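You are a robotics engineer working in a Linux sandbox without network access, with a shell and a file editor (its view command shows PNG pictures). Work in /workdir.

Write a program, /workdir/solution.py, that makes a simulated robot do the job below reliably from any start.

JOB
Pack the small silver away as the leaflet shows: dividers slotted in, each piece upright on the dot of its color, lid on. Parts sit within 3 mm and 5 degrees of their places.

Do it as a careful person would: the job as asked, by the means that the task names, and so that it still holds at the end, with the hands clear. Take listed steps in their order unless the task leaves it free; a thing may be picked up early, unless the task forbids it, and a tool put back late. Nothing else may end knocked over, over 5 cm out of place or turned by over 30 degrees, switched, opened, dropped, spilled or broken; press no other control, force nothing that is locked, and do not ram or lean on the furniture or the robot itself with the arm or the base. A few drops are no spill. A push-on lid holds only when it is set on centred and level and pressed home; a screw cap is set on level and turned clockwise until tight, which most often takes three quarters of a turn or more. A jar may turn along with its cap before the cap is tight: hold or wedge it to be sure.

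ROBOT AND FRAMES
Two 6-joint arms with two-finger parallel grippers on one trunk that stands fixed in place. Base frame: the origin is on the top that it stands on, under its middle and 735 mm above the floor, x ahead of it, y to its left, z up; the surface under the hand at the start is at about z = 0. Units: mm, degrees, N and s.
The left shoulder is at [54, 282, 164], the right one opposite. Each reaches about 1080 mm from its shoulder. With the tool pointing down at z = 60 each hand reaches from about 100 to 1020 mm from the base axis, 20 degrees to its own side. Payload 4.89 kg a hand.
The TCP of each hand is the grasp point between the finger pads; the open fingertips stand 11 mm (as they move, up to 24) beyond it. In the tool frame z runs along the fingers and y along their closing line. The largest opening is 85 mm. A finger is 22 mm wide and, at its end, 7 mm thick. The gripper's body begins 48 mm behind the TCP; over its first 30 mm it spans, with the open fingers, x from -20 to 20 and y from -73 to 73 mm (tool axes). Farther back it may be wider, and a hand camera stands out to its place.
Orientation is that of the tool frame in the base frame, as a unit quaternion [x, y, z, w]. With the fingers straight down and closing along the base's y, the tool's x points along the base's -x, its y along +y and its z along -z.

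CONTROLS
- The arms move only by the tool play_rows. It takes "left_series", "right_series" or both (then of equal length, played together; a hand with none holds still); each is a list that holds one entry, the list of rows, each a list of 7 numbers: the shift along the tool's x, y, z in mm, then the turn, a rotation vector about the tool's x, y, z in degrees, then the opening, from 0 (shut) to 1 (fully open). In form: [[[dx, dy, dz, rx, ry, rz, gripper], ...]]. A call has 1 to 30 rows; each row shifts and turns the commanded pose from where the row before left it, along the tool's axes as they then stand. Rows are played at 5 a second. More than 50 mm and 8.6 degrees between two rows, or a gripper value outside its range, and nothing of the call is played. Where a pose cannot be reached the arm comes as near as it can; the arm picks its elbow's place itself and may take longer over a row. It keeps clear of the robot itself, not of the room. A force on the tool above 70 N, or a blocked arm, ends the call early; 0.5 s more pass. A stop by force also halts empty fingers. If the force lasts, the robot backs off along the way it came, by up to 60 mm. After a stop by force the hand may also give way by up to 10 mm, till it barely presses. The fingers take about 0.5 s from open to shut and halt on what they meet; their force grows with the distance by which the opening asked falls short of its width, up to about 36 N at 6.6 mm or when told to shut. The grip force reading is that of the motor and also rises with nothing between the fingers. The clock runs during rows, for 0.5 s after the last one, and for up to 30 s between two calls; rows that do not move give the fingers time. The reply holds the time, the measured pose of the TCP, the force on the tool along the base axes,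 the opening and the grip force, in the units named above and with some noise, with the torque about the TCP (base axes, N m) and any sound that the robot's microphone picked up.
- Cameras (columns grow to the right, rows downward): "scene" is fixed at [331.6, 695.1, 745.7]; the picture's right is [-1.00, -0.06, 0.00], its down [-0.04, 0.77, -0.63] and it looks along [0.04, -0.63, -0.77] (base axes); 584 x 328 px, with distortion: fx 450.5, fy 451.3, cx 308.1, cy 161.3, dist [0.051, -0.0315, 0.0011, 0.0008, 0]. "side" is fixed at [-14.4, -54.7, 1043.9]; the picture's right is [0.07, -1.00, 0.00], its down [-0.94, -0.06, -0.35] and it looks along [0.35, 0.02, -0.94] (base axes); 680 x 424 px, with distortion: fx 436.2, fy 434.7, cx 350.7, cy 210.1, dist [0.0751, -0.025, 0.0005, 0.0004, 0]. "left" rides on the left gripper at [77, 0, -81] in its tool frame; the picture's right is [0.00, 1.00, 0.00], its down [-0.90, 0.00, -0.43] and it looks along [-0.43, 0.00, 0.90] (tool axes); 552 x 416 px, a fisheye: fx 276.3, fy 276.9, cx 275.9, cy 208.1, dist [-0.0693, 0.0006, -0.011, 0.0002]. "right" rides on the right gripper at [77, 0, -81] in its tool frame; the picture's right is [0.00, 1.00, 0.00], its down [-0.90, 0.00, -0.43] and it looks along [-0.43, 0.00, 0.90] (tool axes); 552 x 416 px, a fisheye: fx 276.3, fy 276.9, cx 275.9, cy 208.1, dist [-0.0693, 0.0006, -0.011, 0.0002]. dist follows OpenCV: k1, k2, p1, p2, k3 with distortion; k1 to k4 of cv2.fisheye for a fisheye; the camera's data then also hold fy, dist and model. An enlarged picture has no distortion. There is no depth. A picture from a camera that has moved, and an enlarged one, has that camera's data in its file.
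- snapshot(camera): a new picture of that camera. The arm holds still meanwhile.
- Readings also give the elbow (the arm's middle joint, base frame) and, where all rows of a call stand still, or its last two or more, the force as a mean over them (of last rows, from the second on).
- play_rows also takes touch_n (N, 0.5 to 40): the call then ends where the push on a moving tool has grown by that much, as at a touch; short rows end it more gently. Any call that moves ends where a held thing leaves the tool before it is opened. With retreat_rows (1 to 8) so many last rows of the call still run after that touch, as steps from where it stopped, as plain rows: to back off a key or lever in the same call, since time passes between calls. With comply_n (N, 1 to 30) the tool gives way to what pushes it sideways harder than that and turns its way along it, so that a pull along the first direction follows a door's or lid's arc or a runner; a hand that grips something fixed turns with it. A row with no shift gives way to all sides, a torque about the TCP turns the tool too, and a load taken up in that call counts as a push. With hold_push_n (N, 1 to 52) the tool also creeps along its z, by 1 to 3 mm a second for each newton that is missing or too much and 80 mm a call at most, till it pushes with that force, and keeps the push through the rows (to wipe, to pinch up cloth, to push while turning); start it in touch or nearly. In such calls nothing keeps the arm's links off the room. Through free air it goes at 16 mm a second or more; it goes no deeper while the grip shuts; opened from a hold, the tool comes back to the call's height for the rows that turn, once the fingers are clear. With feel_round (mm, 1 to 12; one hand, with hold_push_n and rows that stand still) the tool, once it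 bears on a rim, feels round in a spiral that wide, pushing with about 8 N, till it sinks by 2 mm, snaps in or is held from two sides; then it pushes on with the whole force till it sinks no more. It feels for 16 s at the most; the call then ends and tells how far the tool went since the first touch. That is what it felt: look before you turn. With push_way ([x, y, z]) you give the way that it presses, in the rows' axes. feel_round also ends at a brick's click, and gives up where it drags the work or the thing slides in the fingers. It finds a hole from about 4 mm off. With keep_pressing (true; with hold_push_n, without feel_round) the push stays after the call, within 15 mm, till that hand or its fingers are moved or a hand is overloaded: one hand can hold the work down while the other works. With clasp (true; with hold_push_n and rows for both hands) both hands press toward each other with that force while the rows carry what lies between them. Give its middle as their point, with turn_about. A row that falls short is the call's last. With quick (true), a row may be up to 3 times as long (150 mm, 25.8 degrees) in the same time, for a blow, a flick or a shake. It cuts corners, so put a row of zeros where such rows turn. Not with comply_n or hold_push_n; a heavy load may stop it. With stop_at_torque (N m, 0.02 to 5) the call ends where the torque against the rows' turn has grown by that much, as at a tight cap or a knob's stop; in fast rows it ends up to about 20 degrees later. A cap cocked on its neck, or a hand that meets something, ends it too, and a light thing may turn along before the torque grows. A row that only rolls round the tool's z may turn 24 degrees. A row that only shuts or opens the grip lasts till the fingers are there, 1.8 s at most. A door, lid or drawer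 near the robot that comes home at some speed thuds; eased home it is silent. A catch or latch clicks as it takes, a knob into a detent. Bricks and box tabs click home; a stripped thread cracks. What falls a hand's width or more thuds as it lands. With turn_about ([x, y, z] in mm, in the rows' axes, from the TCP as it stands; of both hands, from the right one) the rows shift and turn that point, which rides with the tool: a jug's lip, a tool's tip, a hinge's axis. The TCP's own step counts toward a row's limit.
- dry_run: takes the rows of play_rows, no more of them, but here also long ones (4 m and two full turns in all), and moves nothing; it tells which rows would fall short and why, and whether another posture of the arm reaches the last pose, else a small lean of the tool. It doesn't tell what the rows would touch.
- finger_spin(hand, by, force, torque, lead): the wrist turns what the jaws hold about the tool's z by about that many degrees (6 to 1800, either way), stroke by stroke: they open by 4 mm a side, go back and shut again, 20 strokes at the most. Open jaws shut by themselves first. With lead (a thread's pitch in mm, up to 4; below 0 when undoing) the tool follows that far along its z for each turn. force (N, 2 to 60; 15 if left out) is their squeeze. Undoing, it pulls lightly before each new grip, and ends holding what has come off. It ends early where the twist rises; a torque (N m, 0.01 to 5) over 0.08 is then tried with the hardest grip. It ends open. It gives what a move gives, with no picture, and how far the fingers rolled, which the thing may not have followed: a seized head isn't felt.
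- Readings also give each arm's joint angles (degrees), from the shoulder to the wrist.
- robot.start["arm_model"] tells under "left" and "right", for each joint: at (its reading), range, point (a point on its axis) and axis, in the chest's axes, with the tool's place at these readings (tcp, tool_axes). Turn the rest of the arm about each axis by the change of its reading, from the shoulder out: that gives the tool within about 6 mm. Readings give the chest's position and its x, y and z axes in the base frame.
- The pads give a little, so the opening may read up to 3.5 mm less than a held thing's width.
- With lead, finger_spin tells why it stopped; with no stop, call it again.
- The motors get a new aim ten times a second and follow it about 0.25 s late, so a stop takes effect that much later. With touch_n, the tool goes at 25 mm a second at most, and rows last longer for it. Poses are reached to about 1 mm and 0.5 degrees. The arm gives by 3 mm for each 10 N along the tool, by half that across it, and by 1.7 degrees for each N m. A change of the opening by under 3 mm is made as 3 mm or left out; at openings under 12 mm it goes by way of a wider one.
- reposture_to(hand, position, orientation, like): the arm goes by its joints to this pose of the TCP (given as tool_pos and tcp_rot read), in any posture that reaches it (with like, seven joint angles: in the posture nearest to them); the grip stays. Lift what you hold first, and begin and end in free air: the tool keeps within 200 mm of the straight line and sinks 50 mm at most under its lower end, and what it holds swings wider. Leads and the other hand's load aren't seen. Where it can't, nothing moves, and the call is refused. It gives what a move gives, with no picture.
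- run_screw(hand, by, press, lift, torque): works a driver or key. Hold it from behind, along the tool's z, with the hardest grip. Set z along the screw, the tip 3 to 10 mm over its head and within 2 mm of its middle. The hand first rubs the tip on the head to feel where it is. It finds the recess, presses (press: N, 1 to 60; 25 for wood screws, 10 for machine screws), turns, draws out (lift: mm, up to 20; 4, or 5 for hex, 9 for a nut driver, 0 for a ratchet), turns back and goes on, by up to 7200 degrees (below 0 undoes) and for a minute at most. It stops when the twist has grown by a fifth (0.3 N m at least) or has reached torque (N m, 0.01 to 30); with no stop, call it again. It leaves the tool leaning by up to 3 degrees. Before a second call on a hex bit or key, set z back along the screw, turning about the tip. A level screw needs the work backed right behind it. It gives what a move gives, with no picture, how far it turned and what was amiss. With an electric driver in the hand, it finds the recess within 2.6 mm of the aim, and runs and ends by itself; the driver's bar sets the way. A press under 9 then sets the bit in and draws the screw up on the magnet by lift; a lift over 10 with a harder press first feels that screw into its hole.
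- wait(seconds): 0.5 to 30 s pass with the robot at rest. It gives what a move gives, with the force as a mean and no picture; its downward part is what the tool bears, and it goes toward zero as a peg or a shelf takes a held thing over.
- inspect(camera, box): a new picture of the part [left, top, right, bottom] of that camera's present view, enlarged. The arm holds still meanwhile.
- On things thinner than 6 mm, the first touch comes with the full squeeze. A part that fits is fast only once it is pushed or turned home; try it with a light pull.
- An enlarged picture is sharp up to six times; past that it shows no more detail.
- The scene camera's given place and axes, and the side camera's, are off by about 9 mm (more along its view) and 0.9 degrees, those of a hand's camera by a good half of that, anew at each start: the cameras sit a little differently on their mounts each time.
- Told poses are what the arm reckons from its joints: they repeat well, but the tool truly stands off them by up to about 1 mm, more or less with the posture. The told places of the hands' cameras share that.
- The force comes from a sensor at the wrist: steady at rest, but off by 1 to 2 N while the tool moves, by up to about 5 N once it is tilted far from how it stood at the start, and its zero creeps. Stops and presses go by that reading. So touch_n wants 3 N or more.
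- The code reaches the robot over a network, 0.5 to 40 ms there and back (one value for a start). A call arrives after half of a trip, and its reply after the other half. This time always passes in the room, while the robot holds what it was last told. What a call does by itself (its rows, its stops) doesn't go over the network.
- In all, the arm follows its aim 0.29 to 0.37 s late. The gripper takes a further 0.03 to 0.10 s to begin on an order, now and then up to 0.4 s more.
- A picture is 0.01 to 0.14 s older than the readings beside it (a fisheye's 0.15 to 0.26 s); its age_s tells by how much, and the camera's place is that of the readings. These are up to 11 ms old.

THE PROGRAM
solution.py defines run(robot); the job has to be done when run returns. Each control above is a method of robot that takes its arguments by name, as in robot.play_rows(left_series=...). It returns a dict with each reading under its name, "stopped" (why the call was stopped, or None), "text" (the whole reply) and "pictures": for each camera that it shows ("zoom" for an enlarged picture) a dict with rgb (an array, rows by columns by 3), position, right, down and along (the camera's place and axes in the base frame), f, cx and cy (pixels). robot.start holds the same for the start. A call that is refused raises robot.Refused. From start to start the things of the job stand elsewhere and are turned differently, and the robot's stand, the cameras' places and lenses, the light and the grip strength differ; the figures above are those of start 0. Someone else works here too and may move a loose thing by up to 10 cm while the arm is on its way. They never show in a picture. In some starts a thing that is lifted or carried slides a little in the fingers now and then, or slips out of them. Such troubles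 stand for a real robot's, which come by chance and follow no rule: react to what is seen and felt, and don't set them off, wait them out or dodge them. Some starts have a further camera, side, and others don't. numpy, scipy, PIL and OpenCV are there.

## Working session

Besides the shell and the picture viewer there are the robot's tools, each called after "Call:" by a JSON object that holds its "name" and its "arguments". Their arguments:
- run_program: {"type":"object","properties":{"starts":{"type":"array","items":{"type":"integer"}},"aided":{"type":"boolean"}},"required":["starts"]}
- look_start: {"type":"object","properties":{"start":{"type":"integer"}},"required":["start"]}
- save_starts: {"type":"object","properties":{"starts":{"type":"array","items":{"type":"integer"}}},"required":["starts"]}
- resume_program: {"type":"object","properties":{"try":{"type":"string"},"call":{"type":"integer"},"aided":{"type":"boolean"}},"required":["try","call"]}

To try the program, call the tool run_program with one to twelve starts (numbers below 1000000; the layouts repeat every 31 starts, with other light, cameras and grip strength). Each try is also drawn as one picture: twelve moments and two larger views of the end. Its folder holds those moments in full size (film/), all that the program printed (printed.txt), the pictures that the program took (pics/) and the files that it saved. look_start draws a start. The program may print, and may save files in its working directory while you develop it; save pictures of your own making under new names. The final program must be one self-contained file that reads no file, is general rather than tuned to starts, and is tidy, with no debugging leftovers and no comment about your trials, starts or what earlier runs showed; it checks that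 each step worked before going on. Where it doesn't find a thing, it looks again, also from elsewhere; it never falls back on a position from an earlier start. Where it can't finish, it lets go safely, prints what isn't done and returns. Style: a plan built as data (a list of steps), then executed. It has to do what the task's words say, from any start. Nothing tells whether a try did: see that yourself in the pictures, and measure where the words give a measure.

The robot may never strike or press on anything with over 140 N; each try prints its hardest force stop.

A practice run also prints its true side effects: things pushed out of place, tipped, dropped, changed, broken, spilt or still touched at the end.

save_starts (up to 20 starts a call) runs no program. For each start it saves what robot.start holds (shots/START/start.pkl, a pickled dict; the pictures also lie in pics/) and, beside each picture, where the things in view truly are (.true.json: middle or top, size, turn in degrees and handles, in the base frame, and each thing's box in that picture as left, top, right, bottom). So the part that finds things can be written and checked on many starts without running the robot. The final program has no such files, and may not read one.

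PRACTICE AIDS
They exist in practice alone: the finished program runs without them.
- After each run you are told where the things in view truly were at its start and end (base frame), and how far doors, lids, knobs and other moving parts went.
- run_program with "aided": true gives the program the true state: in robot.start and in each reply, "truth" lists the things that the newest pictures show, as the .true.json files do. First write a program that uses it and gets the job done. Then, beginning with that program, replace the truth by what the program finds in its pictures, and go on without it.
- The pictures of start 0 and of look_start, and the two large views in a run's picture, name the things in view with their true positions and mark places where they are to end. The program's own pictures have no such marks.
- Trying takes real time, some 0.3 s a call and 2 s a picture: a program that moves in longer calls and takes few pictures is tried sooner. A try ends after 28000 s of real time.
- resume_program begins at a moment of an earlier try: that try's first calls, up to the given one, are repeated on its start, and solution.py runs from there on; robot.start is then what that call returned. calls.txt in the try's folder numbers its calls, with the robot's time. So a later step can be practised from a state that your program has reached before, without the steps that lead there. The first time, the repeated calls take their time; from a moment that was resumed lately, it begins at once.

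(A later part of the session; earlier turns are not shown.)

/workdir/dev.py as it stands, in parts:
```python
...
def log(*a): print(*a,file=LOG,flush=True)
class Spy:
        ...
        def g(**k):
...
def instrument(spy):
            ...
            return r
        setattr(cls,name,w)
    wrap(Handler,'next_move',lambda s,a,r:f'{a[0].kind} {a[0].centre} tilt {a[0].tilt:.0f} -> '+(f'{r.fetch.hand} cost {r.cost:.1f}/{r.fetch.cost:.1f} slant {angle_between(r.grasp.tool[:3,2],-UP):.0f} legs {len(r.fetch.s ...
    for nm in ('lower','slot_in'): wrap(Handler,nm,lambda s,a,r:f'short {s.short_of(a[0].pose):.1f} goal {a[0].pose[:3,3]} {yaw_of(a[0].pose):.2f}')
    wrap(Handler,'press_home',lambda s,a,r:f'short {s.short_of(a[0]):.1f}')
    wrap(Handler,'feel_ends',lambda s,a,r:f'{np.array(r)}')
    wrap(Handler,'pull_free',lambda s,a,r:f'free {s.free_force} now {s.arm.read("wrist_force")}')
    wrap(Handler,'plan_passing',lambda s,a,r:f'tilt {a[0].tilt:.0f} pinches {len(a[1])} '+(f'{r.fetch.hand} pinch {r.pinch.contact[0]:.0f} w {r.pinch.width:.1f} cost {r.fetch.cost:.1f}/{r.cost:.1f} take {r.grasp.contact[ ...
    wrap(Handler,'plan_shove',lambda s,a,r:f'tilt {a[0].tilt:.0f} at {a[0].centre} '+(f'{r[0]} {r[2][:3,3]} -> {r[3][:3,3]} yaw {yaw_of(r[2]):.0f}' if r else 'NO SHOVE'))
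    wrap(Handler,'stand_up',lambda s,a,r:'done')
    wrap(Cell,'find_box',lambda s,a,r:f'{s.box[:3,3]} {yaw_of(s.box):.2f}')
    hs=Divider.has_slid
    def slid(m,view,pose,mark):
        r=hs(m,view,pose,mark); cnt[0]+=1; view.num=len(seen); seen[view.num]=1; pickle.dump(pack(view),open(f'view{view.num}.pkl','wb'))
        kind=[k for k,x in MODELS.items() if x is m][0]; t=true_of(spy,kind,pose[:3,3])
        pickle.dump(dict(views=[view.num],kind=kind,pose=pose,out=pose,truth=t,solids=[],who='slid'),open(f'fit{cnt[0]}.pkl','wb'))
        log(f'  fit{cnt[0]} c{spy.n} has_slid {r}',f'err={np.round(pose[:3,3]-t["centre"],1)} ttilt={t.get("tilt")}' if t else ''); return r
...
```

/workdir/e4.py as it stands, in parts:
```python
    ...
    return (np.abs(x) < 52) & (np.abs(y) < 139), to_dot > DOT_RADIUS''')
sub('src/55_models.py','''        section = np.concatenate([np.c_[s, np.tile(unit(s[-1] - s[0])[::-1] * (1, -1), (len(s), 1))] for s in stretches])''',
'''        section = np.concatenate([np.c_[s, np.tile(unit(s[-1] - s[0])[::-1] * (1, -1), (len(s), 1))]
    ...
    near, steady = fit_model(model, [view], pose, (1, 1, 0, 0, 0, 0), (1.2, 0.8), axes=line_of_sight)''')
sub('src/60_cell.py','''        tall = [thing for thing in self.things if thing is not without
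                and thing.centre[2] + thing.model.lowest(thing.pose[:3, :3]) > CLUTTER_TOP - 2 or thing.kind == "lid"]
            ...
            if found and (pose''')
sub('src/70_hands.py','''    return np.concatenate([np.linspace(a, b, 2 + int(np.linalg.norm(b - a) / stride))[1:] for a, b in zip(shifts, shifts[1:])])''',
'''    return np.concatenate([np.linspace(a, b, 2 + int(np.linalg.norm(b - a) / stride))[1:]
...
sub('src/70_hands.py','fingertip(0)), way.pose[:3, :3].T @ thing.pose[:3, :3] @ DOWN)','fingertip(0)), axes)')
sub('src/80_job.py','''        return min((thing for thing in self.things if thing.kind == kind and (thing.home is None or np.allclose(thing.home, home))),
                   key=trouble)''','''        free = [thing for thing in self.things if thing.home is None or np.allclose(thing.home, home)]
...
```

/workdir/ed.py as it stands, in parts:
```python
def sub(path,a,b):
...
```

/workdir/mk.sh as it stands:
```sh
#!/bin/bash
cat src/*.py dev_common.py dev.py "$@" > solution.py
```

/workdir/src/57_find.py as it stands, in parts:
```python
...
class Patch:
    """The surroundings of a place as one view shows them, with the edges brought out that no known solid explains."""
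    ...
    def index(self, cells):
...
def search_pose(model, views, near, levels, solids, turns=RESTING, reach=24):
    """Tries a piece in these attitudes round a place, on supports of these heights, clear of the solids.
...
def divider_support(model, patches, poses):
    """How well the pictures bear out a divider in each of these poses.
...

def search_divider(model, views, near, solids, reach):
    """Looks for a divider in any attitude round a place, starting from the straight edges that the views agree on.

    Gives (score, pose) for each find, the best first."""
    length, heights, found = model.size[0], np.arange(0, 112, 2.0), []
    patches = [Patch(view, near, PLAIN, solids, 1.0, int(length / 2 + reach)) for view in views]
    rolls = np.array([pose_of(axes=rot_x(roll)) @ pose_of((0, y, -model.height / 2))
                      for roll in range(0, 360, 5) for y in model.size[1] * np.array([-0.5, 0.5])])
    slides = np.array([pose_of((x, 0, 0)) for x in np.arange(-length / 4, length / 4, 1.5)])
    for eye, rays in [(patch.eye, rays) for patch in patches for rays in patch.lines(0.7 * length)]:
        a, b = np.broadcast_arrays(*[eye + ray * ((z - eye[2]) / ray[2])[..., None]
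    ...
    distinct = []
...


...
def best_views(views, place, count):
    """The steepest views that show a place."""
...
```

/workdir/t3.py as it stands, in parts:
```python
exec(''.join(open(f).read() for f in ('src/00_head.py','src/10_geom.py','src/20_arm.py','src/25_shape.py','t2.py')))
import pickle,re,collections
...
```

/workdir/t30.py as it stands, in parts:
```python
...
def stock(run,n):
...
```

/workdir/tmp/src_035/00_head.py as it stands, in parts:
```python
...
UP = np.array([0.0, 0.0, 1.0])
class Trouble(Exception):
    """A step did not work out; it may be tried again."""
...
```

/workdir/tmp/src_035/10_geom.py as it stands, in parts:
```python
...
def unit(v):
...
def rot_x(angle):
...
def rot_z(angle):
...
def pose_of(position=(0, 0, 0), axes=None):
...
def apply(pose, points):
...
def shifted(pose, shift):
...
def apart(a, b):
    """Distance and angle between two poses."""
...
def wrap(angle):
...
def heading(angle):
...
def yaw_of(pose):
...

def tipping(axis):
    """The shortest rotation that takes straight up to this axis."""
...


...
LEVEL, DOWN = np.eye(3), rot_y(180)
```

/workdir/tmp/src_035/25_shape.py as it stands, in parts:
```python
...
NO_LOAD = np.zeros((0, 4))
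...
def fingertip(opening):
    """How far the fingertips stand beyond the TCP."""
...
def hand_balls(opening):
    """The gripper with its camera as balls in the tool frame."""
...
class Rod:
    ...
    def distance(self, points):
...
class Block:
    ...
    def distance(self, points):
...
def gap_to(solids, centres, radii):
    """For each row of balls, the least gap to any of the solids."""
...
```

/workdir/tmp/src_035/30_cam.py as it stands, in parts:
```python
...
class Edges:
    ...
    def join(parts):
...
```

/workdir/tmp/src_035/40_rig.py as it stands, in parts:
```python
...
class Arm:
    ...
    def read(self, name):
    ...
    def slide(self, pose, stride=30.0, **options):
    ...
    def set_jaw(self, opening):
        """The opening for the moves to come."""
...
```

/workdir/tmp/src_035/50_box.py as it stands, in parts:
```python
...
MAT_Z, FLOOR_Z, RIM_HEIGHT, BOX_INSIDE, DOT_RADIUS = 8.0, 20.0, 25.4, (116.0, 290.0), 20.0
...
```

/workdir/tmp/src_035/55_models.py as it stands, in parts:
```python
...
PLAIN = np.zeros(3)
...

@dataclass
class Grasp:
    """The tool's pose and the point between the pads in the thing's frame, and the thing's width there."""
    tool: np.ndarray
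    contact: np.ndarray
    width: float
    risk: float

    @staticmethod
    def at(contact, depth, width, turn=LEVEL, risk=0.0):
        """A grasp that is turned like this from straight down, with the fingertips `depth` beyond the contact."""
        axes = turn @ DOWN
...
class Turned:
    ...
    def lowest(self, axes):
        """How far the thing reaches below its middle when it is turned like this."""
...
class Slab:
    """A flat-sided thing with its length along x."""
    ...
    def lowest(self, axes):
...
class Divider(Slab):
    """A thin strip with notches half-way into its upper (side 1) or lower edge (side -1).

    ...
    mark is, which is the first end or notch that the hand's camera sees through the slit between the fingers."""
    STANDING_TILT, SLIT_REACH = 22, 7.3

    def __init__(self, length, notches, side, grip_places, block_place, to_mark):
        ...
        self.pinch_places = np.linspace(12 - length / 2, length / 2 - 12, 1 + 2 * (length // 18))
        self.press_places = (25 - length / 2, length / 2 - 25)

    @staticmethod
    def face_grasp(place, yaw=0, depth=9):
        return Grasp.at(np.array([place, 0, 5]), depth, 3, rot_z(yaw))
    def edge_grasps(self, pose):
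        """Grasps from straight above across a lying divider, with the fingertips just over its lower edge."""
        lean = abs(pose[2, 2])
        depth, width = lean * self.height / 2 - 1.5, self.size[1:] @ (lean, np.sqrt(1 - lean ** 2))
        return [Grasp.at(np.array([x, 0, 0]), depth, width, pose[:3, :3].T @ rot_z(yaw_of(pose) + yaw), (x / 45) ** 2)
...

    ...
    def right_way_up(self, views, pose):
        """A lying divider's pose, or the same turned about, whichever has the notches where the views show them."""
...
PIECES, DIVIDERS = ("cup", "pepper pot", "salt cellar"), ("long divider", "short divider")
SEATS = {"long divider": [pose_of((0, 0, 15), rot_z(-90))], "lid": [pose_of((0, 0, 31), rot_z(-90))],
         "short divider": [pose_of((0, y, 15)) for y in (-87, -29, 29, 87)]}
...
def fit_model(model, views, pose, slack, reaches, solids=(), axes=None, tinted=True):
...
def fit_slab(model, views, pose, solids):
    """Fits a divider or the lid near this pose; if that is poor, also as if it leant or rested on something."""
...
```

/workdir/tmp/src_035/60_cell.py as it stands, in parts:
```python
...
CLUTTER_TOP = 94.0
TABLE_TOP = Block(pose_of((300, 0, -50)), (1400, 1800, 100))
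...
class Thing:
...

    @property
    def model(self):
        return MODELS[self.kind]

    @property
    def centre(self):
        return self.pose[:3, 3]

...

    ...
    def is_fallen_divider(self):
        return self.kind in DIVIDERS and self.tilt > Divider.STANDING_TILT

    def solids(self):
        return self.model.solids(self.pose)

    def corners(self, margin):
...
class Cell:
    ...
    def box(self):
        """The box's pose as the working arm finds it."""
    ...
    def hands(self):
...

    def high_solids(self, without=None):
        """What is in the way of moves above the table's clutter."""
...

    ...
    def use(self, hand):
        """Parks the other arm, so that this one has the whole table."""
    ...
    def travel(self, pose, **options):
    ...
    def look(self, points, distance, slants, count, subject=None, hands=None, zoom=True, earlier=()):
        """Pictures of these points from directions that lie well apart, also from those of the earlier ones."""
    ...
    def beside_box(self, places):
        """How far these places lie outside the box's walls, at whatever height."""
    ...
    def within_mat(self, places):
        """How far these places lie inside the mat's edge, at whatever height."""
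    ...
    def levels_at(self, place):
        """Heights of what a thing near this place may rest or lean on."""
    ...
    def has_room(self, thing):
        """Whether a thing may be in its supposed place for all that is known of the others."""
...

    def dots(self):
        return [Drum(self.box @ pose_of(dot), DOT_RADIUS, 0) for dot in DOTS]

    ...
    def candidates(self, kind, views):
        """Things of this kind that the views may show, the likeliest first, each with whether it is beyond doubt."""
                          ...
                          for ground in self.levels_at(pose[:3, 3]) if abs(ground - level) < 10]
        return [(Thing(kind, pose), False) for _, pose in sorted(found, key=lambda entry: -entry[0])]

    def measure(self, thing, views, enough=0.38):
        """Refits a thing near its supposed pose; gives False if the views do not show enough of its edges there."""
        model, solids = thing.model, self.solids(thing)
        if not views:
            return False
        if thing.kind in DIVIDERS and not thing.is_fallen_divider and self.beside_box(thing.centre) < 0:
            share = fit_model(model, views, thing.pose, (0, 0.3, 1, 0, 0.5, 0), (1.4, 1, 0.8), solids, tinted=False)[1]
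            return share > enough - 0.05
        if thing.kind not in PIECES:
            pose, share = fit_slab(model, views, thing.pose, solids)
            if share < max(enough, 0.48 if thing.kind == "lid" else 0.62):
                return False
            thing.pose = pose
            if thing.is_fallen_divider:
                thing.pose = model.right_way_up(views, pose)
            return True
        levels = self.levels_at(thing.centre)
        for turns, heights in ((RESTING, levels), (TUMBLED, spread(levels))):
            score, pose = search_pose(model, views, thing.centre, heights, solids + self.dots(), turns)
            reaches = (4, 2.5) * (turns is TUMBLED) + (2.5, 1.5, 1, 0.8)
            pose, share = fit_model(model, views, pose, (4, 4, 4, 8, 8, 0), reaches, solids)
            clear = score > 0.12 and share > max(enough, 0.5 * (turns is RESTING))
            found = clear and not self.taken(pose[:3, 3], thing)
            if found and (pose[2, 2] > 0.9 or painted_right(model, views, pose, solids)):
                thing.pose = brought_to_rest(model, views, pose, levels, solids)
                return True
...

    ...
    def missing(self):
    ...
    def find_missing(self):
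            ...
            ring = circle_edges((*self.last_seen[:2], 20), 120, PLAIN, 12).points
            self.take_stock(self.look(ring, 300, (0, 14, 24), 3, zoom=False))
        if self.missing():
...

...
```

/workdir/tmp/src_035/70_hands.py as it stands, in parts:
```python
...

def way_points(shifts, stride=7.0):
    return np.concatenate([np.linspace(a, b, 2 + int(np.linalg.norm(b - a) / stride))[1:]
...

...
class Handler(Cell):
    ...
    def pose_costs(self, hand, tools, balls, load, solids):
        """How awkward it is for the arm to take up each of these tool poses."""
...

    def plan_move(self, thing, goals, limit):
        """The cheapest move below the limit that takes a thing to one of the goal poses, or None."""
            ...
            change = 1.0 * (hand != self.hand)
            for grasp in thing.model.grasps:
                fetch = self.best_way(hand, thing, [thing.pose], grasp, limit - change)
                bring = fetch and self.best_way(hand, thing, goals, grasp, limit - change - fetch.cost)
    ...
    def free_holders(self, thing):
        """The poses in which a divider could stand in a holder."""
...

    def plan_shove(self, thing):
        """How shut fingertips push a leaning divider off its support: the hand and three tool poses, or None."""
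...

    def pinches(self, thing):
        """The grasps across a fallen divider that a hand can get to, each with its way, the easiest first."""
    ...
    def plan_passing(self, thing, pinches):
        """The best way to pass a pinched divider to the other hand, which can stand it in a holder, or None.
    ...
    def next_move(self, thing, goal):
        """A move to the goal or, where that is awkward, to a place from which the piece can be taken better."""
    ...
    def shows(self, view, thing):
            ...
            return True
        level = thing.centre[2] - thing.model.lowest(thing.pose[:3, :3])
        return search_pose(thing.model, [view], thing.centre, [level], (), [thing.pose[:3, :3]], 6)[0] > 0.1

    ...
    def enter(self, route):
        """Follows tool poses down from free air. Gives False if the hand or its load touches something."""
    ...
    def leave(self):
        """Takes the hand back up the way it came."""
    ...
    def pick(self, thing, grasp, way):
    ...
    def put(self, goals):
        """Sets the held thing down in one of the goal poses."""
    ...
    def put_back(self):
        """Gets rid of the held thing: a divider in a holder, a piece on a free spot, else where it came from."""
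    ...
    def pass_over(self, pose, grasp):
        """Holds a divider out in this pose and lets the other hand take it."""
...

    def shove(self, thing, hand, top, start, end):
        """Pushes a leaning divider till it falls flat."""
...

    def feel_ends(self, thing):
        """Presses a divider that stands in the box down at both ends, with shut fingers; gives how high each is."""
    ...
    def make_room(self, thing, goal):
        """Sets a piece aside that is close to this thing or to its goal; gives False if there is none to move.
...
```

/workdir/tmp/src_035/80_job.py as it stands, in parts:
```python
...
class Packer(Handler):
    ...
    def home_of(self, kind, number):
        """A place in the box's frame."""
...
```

```bash
cd /workdir && cp -r src tmp/src_036pre && cat > e11.py <<'EOF'
from ed import sub
# ---- geometry / models
sub('src/10_geom.py','''def tipping(axis):''','''def roll_of(pose):
    """How far a thing is turned from upright about its x."""
    return np.degrees(np.arctan2(abs(pose[2, 1]), pose[2, 2]))


def tipping(axis):''')
sub('src/55_models.py','''    STANDING_TILT, SLIT_REACH = 22, 7.3
''','''    SLIT_REACH = 7.3
''')
sub('src/55_models.py','''        self.press_places = (25 - length / 2, length / 2 - 25)
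''','''        self.press_places = (25 - length / 2, length / 2 - 25)
        self.spare_grasps = [replace(self.face_grasp(place, 0, depth), risk=(place / 45) ** 2 + 2 * (depth < 5))
                             for place in sorted(self.pinch_places[::2], key=abs) for depth in (5, -1)]
''')
sub('src/55_models.py','''        lean = abs(pose[2, 2])
''','''        lean = abs(np.cos(np.radians(roll_of(pose))))
''')
# ---- search
sub('src/57_find.py','''def search_divider(model, views, near, solids, reach):
    """Looks for a divider in any attitude round a place, starting from the straight edges that the views agree on.

    Gives (score, pose) for each find, the best first."""
    length, heights, found = model.size[0], np.arange(0, 112, 2.0), []
    patches = [Patch(view, near, PLAIN, solids, 1.0, int(length / 2 + reach)) for view in views]
''','''def search_divider(model, views, near, solids, reach, guesses=()):
    """Looks for a divider in any attitude round a place, starting from the straight edges that the views agree on.

    Gives (score, pose) for each find and for the guesses that are borne out, the best first."""
    length, heights = model.size[0], np.arange(0, 112, 2.0)
    solids = [solid for solid in solids if solid.distance(near) < length / 2 + reach + 80]
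    patches = [Patch(view, near, PLAIN, solids, 1.0, int(length / 2 + reach)) for view in views]
    found = [(divider_support(model, patches, pose[None])[0], pose) for pose in guesses]
''')
# ---- cell
sub('src/60_cell.py','''        return self.kind in DIVIDERS and self.tilt > Divider.STANDING_TILT
''','''        return self.kind in DIVIDERS and (roll_of(self.pose) > 22 or self.tilt > 55)
''')
sub('src/60_cell.py','''    def high_solids(self, without=None):''','''    def supports(self, without=None):
        return self.solids(without) + [self.mat, TABLE_TOP]

    def high_solids(self, without=None):''')
sub('src/60_cell.py','''    def dots(self):''','''    def in_slots(self, thing):
        """Whether a divider is supposed to be in a pair of slots, if maybe not right down."""
        seats = [self.box @ seat @ symmetry for seat in SEATS[thing.kind] for symmetry in Slab.symmetries]
        return any(np.linalg.norm((thing.pose - seat)[:2, 3]) < 4 and apart(thing.pose, seat)[1] < 15 for seat in seats)

    def dots(self):''')
sub('src/60_cell.py','''        return [(Thing(kind, pose), False) for _, pose in sorted(found, key=lambda entry: -entry[0])]

    def measure(self, thing, views, enough=0.38):
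        """Refits a thing near its supposed pose; gives False if the views do not show enough of its edges there."""
        model, solids = thing.model, self.solids(thing)
        if not views:
            return False
        if thing.kind in DIVIDERS and not thing.is_fallen_divider and self.beside_box(thing.centre) < 0:
            share = fit_model(model, views, thing.pose, (0, 0.3, 1, 0, 0.5, 0), (1.4, 1, 0.8), solids, tinted=False)[1]
            return share > enough - 0.05
        if thing.kind not in PIECES:
            pose, share = fit_slab(model, views, thing.pose, solids)
            if share < max(enough, 0.48 if thing.kind == "lid" else 0.62):
                return False
            thing.pose = pose
            if thing.is_fallen_divider:
                thing.pose = model.right_way_up(views, pose)
            return True
''','''        near = None if self.last_seen is None else np.array([*self.last_seen[:2], RIM_HEIGHT])
        showing = [] if near is None else best_views(views, near, 3)
        if len(showing) > 1:
            finds = search_divider(model, showing, near, self.supports(), 140)
            found += [(1.7 * score, pose) for score, pose in finds]
        return [(Thing(kind, pose), False) for _, pose in sorted(found, key=lambda entry: -entry[0])]

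    def measure_divider(self, thing, views, enough):
        """Fits a divider in its slots or on the mat; where that is in doubt, searches the place for it."""
        model, solids = thing.model, self.solids(thing)
        if self.in_slots(thing):
            share = fit_model(model, views, thing.pose, (0, 0.3, 1, 0, 0.5, 0), (1.4, 1, 0.8), solids, tinted=False)[1]
            if share > enough - 0.05:
                return True
        pose, share = fit_slab(model, views, thing.pose, solids)
        if share < 0.8 or pose[2, 3] > MAT_Z + model.height:
            finds = search_divider(model, views, thing.centre, self.supports(thing), 40, [pose] * (share > 0.5))
            if not finds or finds[0][0] < 0.27:
                return False
            if not (share > 0.62 and (np.array(apart(finds[0][1], pose)) < (2.5, 8)).all()):
                pose = fit_model(model, views, finds[0][1], (4, 3, 3, 6, 2, 2), (2.5, 1.5, 1), solids, tinted=False)[0]
        thing.pose = pose
        if thing.is_fallen_divider:
            thing.pose = model.right_way_up(views, pose)
        return True

    def measure(self, thing, views, enough=0.38):
        """Refits a thing near its supposed pose; gives False if the views do not show enough of its edges there."""
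        model, solids = thing.model, self.solids(thing)
        if not views:
            return False
        if thing.kind in DIVIDERS:
            return self.measure_divider(thing, views, enough)
        if thing.kind == "lid":
            pose, share = fit_slab(model, views, thing.pose, solids)
            found = share > max(enough, 0.48)
            thing.pose = pose if found else thing.pose
            return found
''')
sub('src/60_cell.py','self.look(ring, 300, (0, 14, 24), 3, zoom=False)','self.look(ring, 300, (16, 26), 3, zoom=False)')
# ---- hands
sub('src/70_hands.py','''    def plan_move(self, thing, goals, limit):''','''    def plan_move(self, thing, goals, limit, grasps=None):''')
sub('src/70_hands.py','''            for grasp in thing.model.grasps:
                fetch''','''            for grasp in grasps or thing.model.grasps:
                fetch''')
old=open('src/70_hands.py').read()
a=old.index('    def plan_shove(self, thing):'); b=old.index('    def pinches(self, thing):')
new='''    def best_stroke(self, thing, options):
        """The best of these strokes, each given as its risk, the hand's turn, the fingertips' first place and their
        shift; None if no hand can make any."""
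        solids, best = self.solids(thing), None
        for hand, (risk, yaw, tips, shift) in itertools.product(self.hands(), sorted(options, key=lambda row: row[0])):
            start = pose_of(tips + fingertip(0) * UP, rot_z(yaw_of(thing.pose) + yaw) @ DOWN)
            rise, cost = max(CLUTTER_TOP + 35 - start[2, 3], 45) * UP, risk + (hand != self.hand)
            if cost < (best.cost if best else 40):
                path = np.array([shifted(start, point) for point in way_points([rise, 0 * UP, shift, shift + rise], 5)])
                cost += self.pose_costs(hand, path, hand_balls(0), NO_LOAD, solids).max()
            if cost < (best.cost if best else 40):
                best = Stroke(hand, start, rise, shift, cost)
        return best

    def plan_shove(self, thing):
        """The stroke that pushes a leaning divider off its support, or None."""
        model, options = thing.model, []
        rising = model.height * thing.pose[:3, 2] * np.sign(thing.pose[2, 2])
        push = unit(np.cross(UP, thing.pose[:3, 0]))
        push *= -np.sign(push @ rising)
        length = 17 - (rising @ push if rising[2] > 0.6 * model.height else 0)
        for place, yaw in itertools.product(model.pinch_places, range(0, 360, 90)):
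            x, y, z = apply(thing.pose, (place, 0, 0)) + rising / 2 - (16 if yaw % 180 else 12) * push
            options.append((abs(place) / 8, yaw, np.array([x, y, max(z - 7, MAT_Z + 3)]), length * push))
        return self.best_stroke(thing, options)

    def plan_drag(self, thing):
        """The stroke that bears on a divider and draws it out into the open, or None."""
        model, options = thing.model, []
        across, pulls = unit(np.cross(UP, thing.pose[:3, 0])), 44 * np.array([heading(15 * k) for k in range(24)])
        swept = [apply(thing.pose, model.balls[:, :3]) + share * pulls[:, None] for share in np.linspace(0.2, 1, 5)]
        room = np.mean([np.minimum(gap_to(self.solids(thing), points, 0), 45) for points in swept], 0)
        room += np.minimum(self.within_mat(thing.centre + pulls) - 20, 0) + np.abs(pulls @ across) / 20
        ground = thing.centre[2] - model.lowest(thing.pose[:3, :3])
        for place, aside, yaw in itertools.product(model.pinch_places[::2], (0, -6, 6), range(0, 360, 90)):
            x, y, _ = apply(thing.pose, (place, 0, 0)) + aside * across
            options.append((abs(place) / 4 + abs(aside) / 2, yaw, np.array([x, y, ground + 3]), pulls[room.argmax()]))
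        return self.best_stroke(thing, options)

'''
old=old[:a]+new+old[b:]
a=old.index('    def shove(self, thing, hand'); b=old.index('    def feel_ends(self, thing):')
new='''    def begin_stroke(self, thing, stroke, height=0.0):
        """Brings the shut fingertips down to this height above the stroke's start."""
        arm, top = self.use(stroke.hand), shifted(stroke.start, stroke.rise)
        arm.set_jaw(0)
        self.travel(top)
        if not self.enter([top, shifted(stroke.start, height * UP)]):
            raise Trouble(f"something is in the way to the {thing.kind}")
        return arm

    def end_stroke(self, thing, stroke, lag):
        """Lifts the hand, and supposes that the divider has come along but for the lag and now lies flat."""
        shift = self.arm.aim[:3, 3] - stroke.start[:3, 3]
        x, y, _ = thing.centre + shift - lag * unit(stroke.shift)
        z = self.levels_at(np.array([x, y, MAT_Z]))[0] + thing.model.size[1] / 2
        thing.pose = pose_of((x, y, max(z, MAT_Z)), rot_z(yaw_of(thing.pose)) @ rot_x(90))
        self.exit = [shifted(stroke.start, shift * (1, 1, 0) + stroke.rise)]
        self.leave()

    def shove(self, thing, stroke):
        self.begin_stroke(thing, stroke).slide(shifted(stroke.start, stroke.shift), stride=1.5, touch_n=6)
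        self.end_stroke(thing, stroke, 8)

    def drag(self, thing, stroke):
        arm = self.begin_stroke(thing, stroke, min(2 * thing.model.lowest(thing.pose[:3, :3]), 40) + 2)
        arm.slide(shifted(stroke.start, -4 * UP), stride=1, touch_n=4)
        arm.slide(shifted(arm.aim, stroke.shift), stride=1.5, hold_push_n=4)
        self.end_stroke(thing, stroke, 15)

    def stand_up(self, thing):
        """Takes a divider that can't be taken as usual a step nearer to standing in a holder.

        One that stands is gripped wherever there is room. One that leans would swivel in a pinch, so it is pushed flat.
        One that lies flat is pinched and passed to the other hand, which stands it up; where the hands can't meet like
        that, it is first laid on a free spot. One that the fingers can't get round is drawn into the open."""
        fallen, leaning = thing.is_fallen_divider, 15 < abs(roll_of(thing.pose) - 90) < 72
        if not fallen and (move := self.plan_move(thing, self.free_holders(thing), 45, thing.model.spare_grasps)):
            self.pick(thing, move.grasp, move.fetch)
        elif fallen and leaning and (stroke := self.plan_shove(thing)):
            self.shove(thing, stroke)
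        elif fallen and (pinches := self.pinches(thing)):
            passing = self.plan_passing(thing, pinches)
            self.pick(thing, *((passing.pinch, passing.fetch) if passing else pinches[0]))
            if passing:
                self.pass_over(passing.pose, passing.grasp)
        elif stroke := self.plan_drag(thing):
            self.drag(thing, stroke)
        else:
            thing.snags += 1
            raise Trouble(f"no way to get at the {thing.kind}")
        if self.held is not None:
            self.put_back()

'''
old=old[:a]+new+old[b:]
old=old.replace('''def way_points(shifts''','''@dataclass
class Stroke:
    """A level shift of a hand with shut fingers: the tool's pose at its start, and the way up from there."""
    hand: str
    start: np.ndarray
    rise: np.ndarray
    shift: np.ndarray
    cost: float


def way_points(shifts''')
open('src/70_hands.py','w').write(old)
sub('src/80_job.py','''            if thing.is_fallen_divider:
                self.stand_up(thing)
                continue
            move = self.next_move(thing, goal)
            if (move is None or move.cost > 22) and self.make_room(thing, goal):
                continue
            if move is None:
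                thing.snags += 1
                raise Trouble(f"no way to take the {kind}")
            self.pick(thing, move.grasp, move.fetch)
            self.put(move.goals)
''','''            move = None if thing.is_fallen_divider else self.next_move(thing, goal)
            if not thing.is_fallen_divider and (move is None or move.cost > 22) and self.make_room(thing, goal):
                continue
            if move is not None:
                self.pick(thing, move.grasp, move.fetch)
                self.put(move.goals)
            elif kind in DIVIDERS:
                self.stand_up(thing)
            else:
                thing.snags += 1
                raise Trouble(f"no way to take the {kind}")
''')
sub('dev.py','''    wrap(Handler,'plan_shove',lambda s,a,r:f'tilt {a[0].tilt:.0f} at {a[0].centre} '+(f'{r[0]} {r[2][:3,3]} -> {r[3][:3,3]} yaw {yaw_of(r[2]):.0f}' if r else 'NO SHOVE'))''',
'''    for nm in ('plan_shove','plan_drag'): wrap(Handler,nm,lambda s,a,r:f'tilt {a[0].tilt:.0f} at {a[0].centre} '+(f'{r.hand} {r.start[:3,3]} -> {r.shift} yaw {yaw_of(r.start):.0f} cost {r.cost:.1f}' if r else 'NO STROKE'))
    sd=g['search_divider']
    def search(model,views,near,solids,reach,guesses=()):
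        t=time.time(); r=sd(model,views,near,solids,reach,guesses); log(f'  search c{spy.n} {time.time()-t:.0f}s reach {reach} '+' | '.join(f'{s:.2f} {p[:3,3].round()} y{yaw_of(p):.0f} p{np.degrees(np.arcsin(p[2,0])):.0f} r{roll_of(p):.0f}' for s,p in r[:3])); return r
    g['search_divider']=search''')
EOF
python3 e11.py && python3 --version && cat src/00_head.py && cat src/*.py | awk 'length>120' && cat src/50_box.py | head -30
```

```text
Python 3.13.15
"""Packs the box of small silver: dividers, cups, pepper pots, salt cellars, lid.

Lengths are in mm and angles in degrees. A pose is a 4 x 4 matrix in the base frame.
"""
import contextlib
import functools
import itertools
from collections import Counter
from dataclasses import dataclass, replace

import cv2
import numpy as np
from scipy import ndimage
from scipy.optimize import least_squares
from scipy.spatial.distance import cdist
from scipy.spatial.transform import Rotation

HANDS = ("left", "right")
UP = np.array([0.0, 0.0, 1.0])


class Trouble(Exception):
    """A step did not work out; it may be tried again."""


class NoWay(Trouble):
    """The arm can't get to a pose, and has not moved."""


# ---------------------------------------------------------------- the box
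# Its frame lies in the middle of its floor, with y along its length.

MAT_Z, FLOOR_Z, RIM_HEIGHT, BOX_INSIDE, DOT_RADIUS = 8.0, 20.0, 25.4, (116.0, 290.0), 20.0
FLOOR_COLOUR = np.array([200, 190, 165])
DOTS = np.array([(60.0 * i, 58.0 * j, 0.0) for j in range(-2, 3) for i in (-0.5, 0.5)])
DOT_EDGES = Edges.join([circle_edges(dot, DOT_RADIUS, -BRIGHT) for dot in DOTS])
TABLE = Chart((-110, -640), (640, 560), 2.0)


def rectangle_edges(half_x, half_y, z, tint=(0, 0, 0), spacing=4.0):
    sides = [((s * half_x, 5 - half_y, z), (s * half_x, half_y - 5, z), (s, 0, 0)) for s in (-1, 1)]
    sides += [((5 - half_x, s * half_y, z), (half_x - 5, s * half_y, z), (0, s, 0)) for s in (-1, 1)]
    return Edges.join([line_edges(*side, tint, spacing) for side in sides])


RIM_EDGES = rectangle_edges(BOX_INSIDE[0] / 2, BOX_INSIDE[1] / 2, RIM_HEIGHT, -BRIGHT)
BOX_EDGES = Edges.join([DOT_EDGES, RIM_EDGES])


def stencil(chart, yaw, reach):
    """The x and y of a square patch of the chart in the frame of a thing turned by yaw."""
    ticks = np.arange(-int(reach / chart.step), int(reach / chart.step) + 1) * chart.step
    return np.moveaxis(np.dstack(np.meshgrid(ticks, ticks)) @ rot_z(yaw)[:2, :2], 2, 0)


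def correlate(image, kernel):
    return cv2.filter2D(image.astype(np.float32), -1, kernel.astype(np.float32), borderType=cv2.BORDER_CONSTANT)
```

```bash
cd /workdir && cat > e12.py <<'EOF'
from ed import sub
sub('src/60_cell.py','np.array([*self.last_seen[:2], RIM_HEIGHT])','np.array([*self.last_seen[:2], FLOOR_Z + RIM_HEIGHT])')
sub('src/60_cell.py','''    def solids(self):
        return self.model.solids(self.pose)
''','''    @property
    def bottom(self):
        return self.centre[2] - self.model.lowest(self.pose[:3, :3])

    def solids(self):
        return self.model.solids(self.pose)
''')
sub('src/70_hands.py','''        z = self.levels_at(np.array([x, y, MAT_Z]))[0] + thing.model.size[1] / 2
        thing.pose = pose_of((x, y, max(z, MAT_Z)), rot_z(yaw_of(thing.pose)) @ rot_x(90))
''','''        thing.pose = pose_of((x, y, thing.bottom + thing.model.size[1] / 2), rot_z(yaw_of(thing.pose)) @ rot_x(90))
''')
sub('src/70_hands.py','''        ground = thing.centre[2] - model.lowest(thing.pose[:3, :3])
        for place''','''        for place''')
sub('src/70_hands.py','''            x, y, _ = apply(thing.pose, (place, 0, 0)) + aside * across
            options.append((abs(place) / 4 + abs(aside) / 2, yaw, np.array([x, y, ground + 3]), pulls[room.argmax()]))
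''','''            tips = (apply(thing.pose, (place, 0, 0)) + aside * across) * (1, 1, 0) + (thing.bottom + 3) * UP
            options.append((abs(place) / 4 + abs(aside) / 2, yaw, tips, pulls[room.argmax()]))
''')
sub('src/70_hands.py','''        level = thing.centre[2] - thing.model.lowest(thing.pose[:3, :3])
        return search_pose(thing.model, [view], thing.centre, [level], (),''','''        return search_pose(thing.model, [view], thing.centre, [thing.bottom], (),''')
sub('src/70_hands.py','min(2 * thing.model.lowest(thing.pose[:3, :3]), 40) + 2','min(2 * (thing.centre[2] - thing.bottom), 40) + 2')
EOF
python3 e12.py; cat > t45.py <<'EOF'
from t30 import *
for a in sys.argv[1:]:
    run,n=a.split(':'); c,views=stock(run,n)
    for kind in c.missing():
        t=time.time(); r=c.candidates(kind,views); print(a,kind,round(time.time()-t),'s')
        for th,_ in r[:4]: print('   ',th.centre.round(),f'yaw {yaw_of(th.pose):.0f} tilt {th.tilt:.0f} roll {roll_of(th.pose):.0f} room {c.has_room(th)}')
        th=r[0][0]; c.things.append(th); goal=c.box@c.home_of(kind,3 if kind[0]=='s' else 0)
        t=time.time(); m=None if th.is_fallen_divider else c.next_move(th,goal); print('  direct',m and round(m.cost,1),round(time.time()-t,1))
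        t=time.time(); m=c.plan_move(th,c.free_holders(th),45,th.model.spare_grasps); print('  spare',m and (round(m.cost,1),m.grasp.contact,m.fetch.hand),round(time.time()-t,1))
        t=time.time(); m=c.plan_drag(th); print('  drag',m and (round(m.cost,1),m.start[:3,3],m.shift,m.hand),round(time.time()-t,1))
EOF
python3 t45.py 035_start138:2 035_start140:2 035_start141:3 035_start139:3 035_start141:2
```

```text
035_start138:2 long divider 42 s
    [259.  -9.  59.] yaw 110 tilt 1 roll 0 room True
    [235. -53.  35.] yaw -90 tilt 0 roll 0 room True
    [312. 216.  23.] yaw -180 tilt 0 roll 0 room False
    [300. 276.  23.] yaw -180 tilt 0 roll 0 room False
  direct 0.5 0.1
  spare (np.float64(0.5), array([0., 0., 5.]), 'right') 0.6
  drag (np.float64(0.0), array([259.32,  -9.38,  70.13]), array([-44.,   0.,   0.]), 'right') 0.0
035_start140:2 short divider 11 s
    [488. -88.  23.] yaw -92 tilt 0 roll 0 room True
    [178. 126.  52.] yaw -85 tilt 90 roll 90 room True
    [178. -48.  52.] yaw -85 tilt 90 roll 90 room True
    [234. -41.  35.] yaw -0 tilt 0 roll 0 room False
  direct None 0.0
  spare None 0.2
  drag None 3.2
035_start141:3 short divider 14 s
    [293.  71.  61.] yaw 178 tilt 30 roll 0 room True
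    [366. 142.  23.] yaw -180 tilt 0 roll 0 room False
    [ 235. -140.   35.] yaw -0 tilt 0 roll 0 room False
    [235. -82.  35.] yaw -0 tilt 0 roll 0 room False
  direct 5.0 0.0
  spare (np.float64(1.6), array([0., 0., 5.]), 'right') 0.2
  drag (np.float64(14.9), array([319.27,  69.96,  46.91]), array([ 0., 44.,  0.]), 'right') 3.2
035_start139:3 short divider 13 s
    [269. 210.  18.] yaw -180 tilt 1 roll 0 room True
    [392. 316.  23.] yaw -180 tilt 0 roll 0 room False
    [268. 210.  23.] yaw -180 tilt 0 roll 0 room True
    [392. 376.  23.] yaw -180 tilt 0 roll 0 room False
  direct None 0.0
  spare (np.float64(10.1), array([45.,  0.,  5.]), 'left') 0.3
  drag None 4.7
035_start141:2 short divider 10 s
    [368. 143.  22.] yaw -1 tilt 1 roll 0 room True
    [368. 144.  23.] yaw -180 tilt 0 roll 0 room True
    [390. 276.  23.] yaw -180 tilt 0 roll 0 room False
    [238. 278.  23.] yaw -180 tilt 0 roll 0 room False
  direct None 0.0
  spare (np.float64(8.9), array([-45.,   0.,   5.]), 'right') 0.3
  drag None 3.2
```

```bash
cd /workdir && cat > e13.py <<'EOF'
from ed import sub
sub('src/70_hands.py','''            tips = (apply(thing.pose, (place, 0, 0)) + aside * across) * (1, 1, 0) + (thing.bottom + 3) * UP
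''','''            x, y, _ = apply(thing.pose, (place, 0, 0)) + aside * across
            tips = np.array([x, y, max(thing.bottom, MAT_Z) + 4])
''')
sub('src/70_hands.py','arm.slide(shifted(stroke.start, -4 * UP), stride=1, touch_n=4)','arm.slide(shifted(stroke.start, -14 * UP), stride=1, touch_n=4)')
EOF
python3 e13.py; python3 t45.py 035_start139:3 035_start141:2 | grep -v '^    '; grep -n "INJECTED" -A12 runs/035_start140/log.txt | head -40 | cut -c1-200; grep -n '^ state' runs/035_start1{38,39,40,41}/log.txt | head -40
```

```text
035_start139:3 short divider 13 s
  direct None 0.0
  spare (np.float64(10.1), array([45.,  0.,  5.]), 'left') 0.2
  drag (np.float64(6.4), array([269.32, 215.77,  36.31]), array([31.11, 31.11,  0.  ]), 'left') 0.7
035_start141:2 short divider 14 s
  direct None 0.0
  spare (np.float64(8.9), array([-45.,   0.,   5.]), 'right') 0.4
  drag (np.float64(0.5), array([368.05, 142.93,  36.31]), array([-44.,   0.,   0.]), 'right') 0.1
62:!! pack short divider 2 of 4: INJECTED drop at [235.  18. 129.] lid False box True
63- state308
64-  fit25 c315 slab lid sh=0.85 at=[403.5  46.4  40. ] mv=2.9/0.2 t=0.0 y=-90.0 err=[ 0.5 -0.6  0. ] tt=0
65- fit_box c328 0.5s [0.22 0.38 0.01] 0.02 sh=0.96
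66- find_box c328 16.0s [234.71  46.31  20.47] -0.18
67- stock2 c337 3 Counter({'short divider': 1})
68- candidates c337 3.4s short divider [178.  126.   51.5]90? [488. -88.  23.]0? [178.  -48.   51.5]90? [234.45 -40.69  35.47]0? [234.63  17.31  35.47]0? [234.8   75.31  35.47]0? [234.98 133.31  35.47
69-  fit26 c343 slab short divider sh=0.44 at=[178.7 124.6  62.7] mv=11.4/30.6 t=120.2 y=-90.0 err=[-88.3  59.6  -0.3] tt=4
70-  fit27 c349 slab short divider sh=0.32 at=[177.2 124.2  64.8] mv=13.5/26.3 t=115.9 y=-90.1 err=[-89.8  59.2   1.8] tt=4
71-  fit28 c355 slab short divider sh=0.66 at=[495.9 -89.8  24.2] mv=8.2/48.0 t=48.0 y=-91.1 err=[260.9 -50.8 -10.8] tt=1
72-  fit29 c361 slab short divider sh=0.96 at=[240. 377.  23.] mv=0.5/0.4 t=0.0 y=179.7 err=[-0.  0.  0.] tt=0
73- next_move c361 0.0s short divider [239.96 377.    23.  ] tilt 0 -> right cost 8.3/4.6 slant 0 legs 2 goals 1 [234.63  17.31  35.47]
74-  fit30 c369 confirm short divider sh=1.00 at=[240.2 376.7  23. ] mv=0.4/0.3 t=0.0 y=179.9 err=[ 0.2 -0.3  0. ] tt=0
--
246:!! take the hands away: INJECTED drop at [348. 196. 130.] lid True box False
247- state927
248-!! Not done: pack short divider 3 of 4; pack short divider 4 of 4
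runs/035_start138/log.txt:23: state161
runs/035_start138/log.txt:30: state187
runs/035_start138/log.txt:82: state498
runs/035_start138/log.txt:136: state820
runs/035_start138/log.txt:188: state1131
runs/035_start138/log.txt:242: state1450
runs/035_start138/log.txt:294: state1758
runs/035_start138/log.txt:344: state2057
runs/035_start138/log.txt:397: state2365
runs/035_start139/log.txt:20: state159
runs/035_start139/log.txt:48: state182
runs/035_start139/log.txt:72: state283
runs/035_start139/log.txt:79: state313
runs/035_start139/log.txt:89: state354
runs/035_start139/log.txt:105: state406
runs/035_start139/log.txt:123: state465
runs/035_start139/log.txt:143: state539
runs/035_start139/log.txt:165: state638
runs/035_start139/log.txt:185: state716
runs/035_start139/log.txt:202: state775
runs/035_start139/log.txt:206: state782
runs/035_start139/log.txt:213: state803
runs/035_start139/log.txt:220: state824
runs/035_start139/log.txt:227: state845
runs/035_start139/log.txt:234: state866
runs/035_start139/log.txt:241: state887
runs/035_start139/log.txt:248: state908
runs/035_start139/log.txt:256: state929
runs/035_start140/log.txt:21: state156
runs/035_start140/log.txt:38: state214
runs/035_start140/log.txt:56: state281
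runs/035_start140/log.txt:63: state308
runs/035_start140/log.txt:89: state425
runs/035_start140/log.txt:107: state476
runs/035_start140/log.txt:128: state549
runs/035_start140/log.txt:149: state619
runs/035_start140/log.txt:168: state677
runs/035_start140/log.txt:187: state741
runs/035_start140/log.txt:208: state807
runs/035_start140/log.txt:231: state875
```

```bash
cd /workdir && grep -n -A1 "INJECTED" runs/035_start1{39,41}/log.txt | cut -c1-120; sed -n '186,189p' runs/035_start138/calls.txt | cut -c1-200; head -3 runs/035_start138/calls.txt | cut -c1-200; grep -n "RESUME" dev.py | cut -c1-80
```

```text
runs/035_start139/log.txt:78:!! pack short divider 1 of 4: INJECTED drop at [272. 154. 159.] lid False box True
runs/035_start139/log.txt-79- state313
--
runs/035_start141/log.txt:61:!! pack short divider 2 of 4: INJECTED drop at [349.  99. 158.] lid True box False
runs/035_start141/log.txt-62- state301
--
runs/035_start141/log.txt:98:!! pack short divider 3 of 4: INJECTED drop at [268.  23. 144.] lid False box True
runs/035_start141/log.txt-99- state440
186 296.1 s play_rows
187 297.2 s play_rows
188 298.5 s wait
189 299.9 s play_rows
1 5.6 s play_rows
2 6.7 s wait
3 8.8 s play_rows
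113:    if 'RESUME' in globals():
114:        d=pickle.loads(__import__('base64').b64decode(RESUME[0])); init=Pack
115:        spy.start=dict(robot.start,pictures={h:robot.snapshot(camera=h)['pic
117:        Packer.__init__=start; globals()['make_plan']=lambda: mp()[RESUME[1]
```

```bash
cd /workdir && cat > rs2.py <<'EOF'
# usage: rs2.py run:call:first:last ... [extra.py ...] -> solution.py resumes from whichever state fits the robot's time
import sys,base64,subprocess,pickle
rows=[]
for a in [a for a in sys.argv[1:] if ':' in a]:
    run,call,step,last=a.split(':')
    t=float([l for l in open(f'runs/{run}/calls.txt') if l.split()[0]==call][0].split()[1])
    rows.append(f"({t},({base64.b64encode(open(f'runs/{run}/state{call}.pkl','rb').read())!r},{step},{call},{last}))")
open('tmp/resume.py','w').write("RESUMES=["+",\n".join(rows)+"""]
_run2=run
def run(robot):
    globals()['RESUME']=min(RESUMES,key=lambda r:abs(r[0]-robot.start['time']))[1]
    _run2(robot)
""")
subprocess.run(['./mk.sh','tmp/resume.py']+[a for a in sys.argv[1:] if ':' not in a])
EOF
python3 rs2.py 035_start138:187:1:2 035_start140:308:3:6 035_start141:440:4:6 035_start139:313:2:6; python3 -c "import ast;ast.parse(open('solution.py').read())"
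```

```text
(no output)
```

Call:
{"name": "resume_program", "arguments": {"try": "035_start138", "call": 187, "aided": true}}

```text
start 138: the program crashed; ended at 338 s after 17 calls; force stops 0; side effects: none; picture: runs/036_start138/film.png
truly, at the start (base frame, mm): long divider middle [315.0, 157.0, 23.0], turned 0.0 degrees; short divider middle [240.0, 217.0, 23.0], turned 0.0 degrees; short divider middle [240.0, 277.0, 23.0], turned 0.0 degrees; short divider middle [390.0, 217.0, 23.0], turned 0.0 degrees; short divider middle [390.0, 277.0, 23.0], turned 0.0 degrees; salt cellar middle [193.0, -390.0, 32.0], turned -1.0 degrees; cordial cup middle [120.0, -241.0, 19.0], turned 74.0 degrees; cordial cup middle [350.0, -443.0, 36.0], turned -22.0 degrees; cordial cup middle [352.0, -273.0, 36.0], turned 73.0 degrees; pepper pot middle [84.0, -144.0, 28.0], turned -6.0 degrees; pepper pot middle [461.0, -389.0, 36.0], turned 157.0 degrees; cordial cup middle [3.0, -298.0, 28.0], turned -157.0 degrees; cordial cup middle [261.0, -447.0, 36.0], turned -69.0 degrees; cordial cup middle [351.0, -333.0, 36.0], turned -90.0 degrees; salt cellar middle [429.0, -258.0, 32.0], turned -90.0 degrees; storage box lid middle [403.0, -53.0, 52.0], turned -90.0 degrees
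truly, at the end (base frame, mm): long divider middle [258.0, -9.0, 61.0], turned -70.0 degrees; short divider middle [240.0, 217.0, 23.0], turned 0.0 degrees; short divider middle [240.0, 277.0, 23.0], turned 0.0 degrees; short divider middle [390.0, 217.0, 23.0], turned 0.0 degrees; short divider middle [390.0, 277.0, 23.0], turned 0.0 degrees; salt cellar middle [193.0, -390.0, 32.0], turned -1.0 degrees; cordial cup middle [120.0, -241.0, 19.0], turned 74.0 degrees; cordial cup middle [350.0, -443.0, 36.0], turned -22.0 degrees; cordial cup middle [352.0, -273.0, 36.0], turned 73.0 degrees; pepper pot middle [84.0, -144.0, 28.0], turned -6.0 degrees; pepper pot middle [461.0, -389.0, 36.0], turned 157.0 degrees; cordial cup middle [3.0, -298.0, 28.0], turned -157.0 degrees; cordial cup middle [261.0, -447.0, 36.0], turned -69.0 degrees; cordial cup middle [351.0, -333.0, 36.0], turned -90.0 degrees; salt cellar middle [429.0, -258.0, 32.0], turned -90.0 degrees; storage box lid middle [403.0, -53.0, 52.0], turned -90.0 degrees
Traceback (most recent call last):
  File "solution.py", line 2793, in run
    _run2(robot)
    ~~~~~^^^^^^^
  File "solution.py", line 2785, in run
    final_run(spy)
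    ~~~~~~~~~^^^^^
  File "solution.py", line 2654, in run
    if not packer.carry_out(step):
           ~~~~~~~~~~~~~~~~^^^^^^
  File "solution.py", line 2768, in carry
    log('==',step.name,f'c{spy.n} {time.time()-t0:.0f}s'); return co(self,step)
                                                                  ~~^^^^^^^^^^^
  File "solution.py", line 2627, in carry_out
    step.action(self, *step.details)
    ~~~~~~~~~~~^^^^^^^^^^^^^^^^^^^^^
  File "solution.py", line 2574, in pack
    self.catch_up()
    ~~~~~~~~~~~~~^^
  File "solution.py", line 2570, in catch_up
    self.find_missing()
    ~~~~~~~~~~~~~~~~~^^
  File "solution.py", line 1858, in find_missing
    self.take_stock(self.look(ring, 300, (16, 26), 3, zoom=False))
    ~~~~~~~~~~~~~~~^^^^^^^^^^^^^^^^^^^^^^^^^^^^^^^^^^^^^^^^^^^^^^^
  File "solution.py", line 2760, in take
    ks[0]+=1; pickle.dump(dict(views=[pack(v) for v in views],state=state_of(self)),open(f'stock{ks[0]}.pkl','wb')); log(f' stock{ks[0]} c{spy.n}',len(views),self.missing()); ts(self,views)
                                                                                                                                                                               ~~^^^^^^^^^^^^
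  File "solution.py", line 1835, in take_stock
    self.look_into(kind, things)
    ~~~~~~~~~~~~~~^^^^^^^^^^^^^^
  File "solution.py", line 1849, in look_into
    if self.examine(thing) and self.has_room(thing):
       ~~~~~~~~~~~~^^^^^^^
  File "solution.py", line 1818, in examine
    if self.measure(thing, views, enough):
       ~~~~~~~~~~~~^^^^^^^^^^^^^^^^^^^^^^
  File "solution.py", line 1795, in measure
    return self.measure_divider(thing, views, enough)
           ~~~~~~~~~~~~~~~~~~~~^^^^^^^^^^^^^^^^^^^^^^
  File "solution.py", line 1779, in measure_divider
    finds = search_divider(model, views, thing.centre, self.supports(thing), 40, [pose] * (share > 0.5))
                                                                                 ~~~~~~~^~~~~~~~~~~~~~~
TypeError: can't multiply sequence by non-int of type 'numpy.bool'
```

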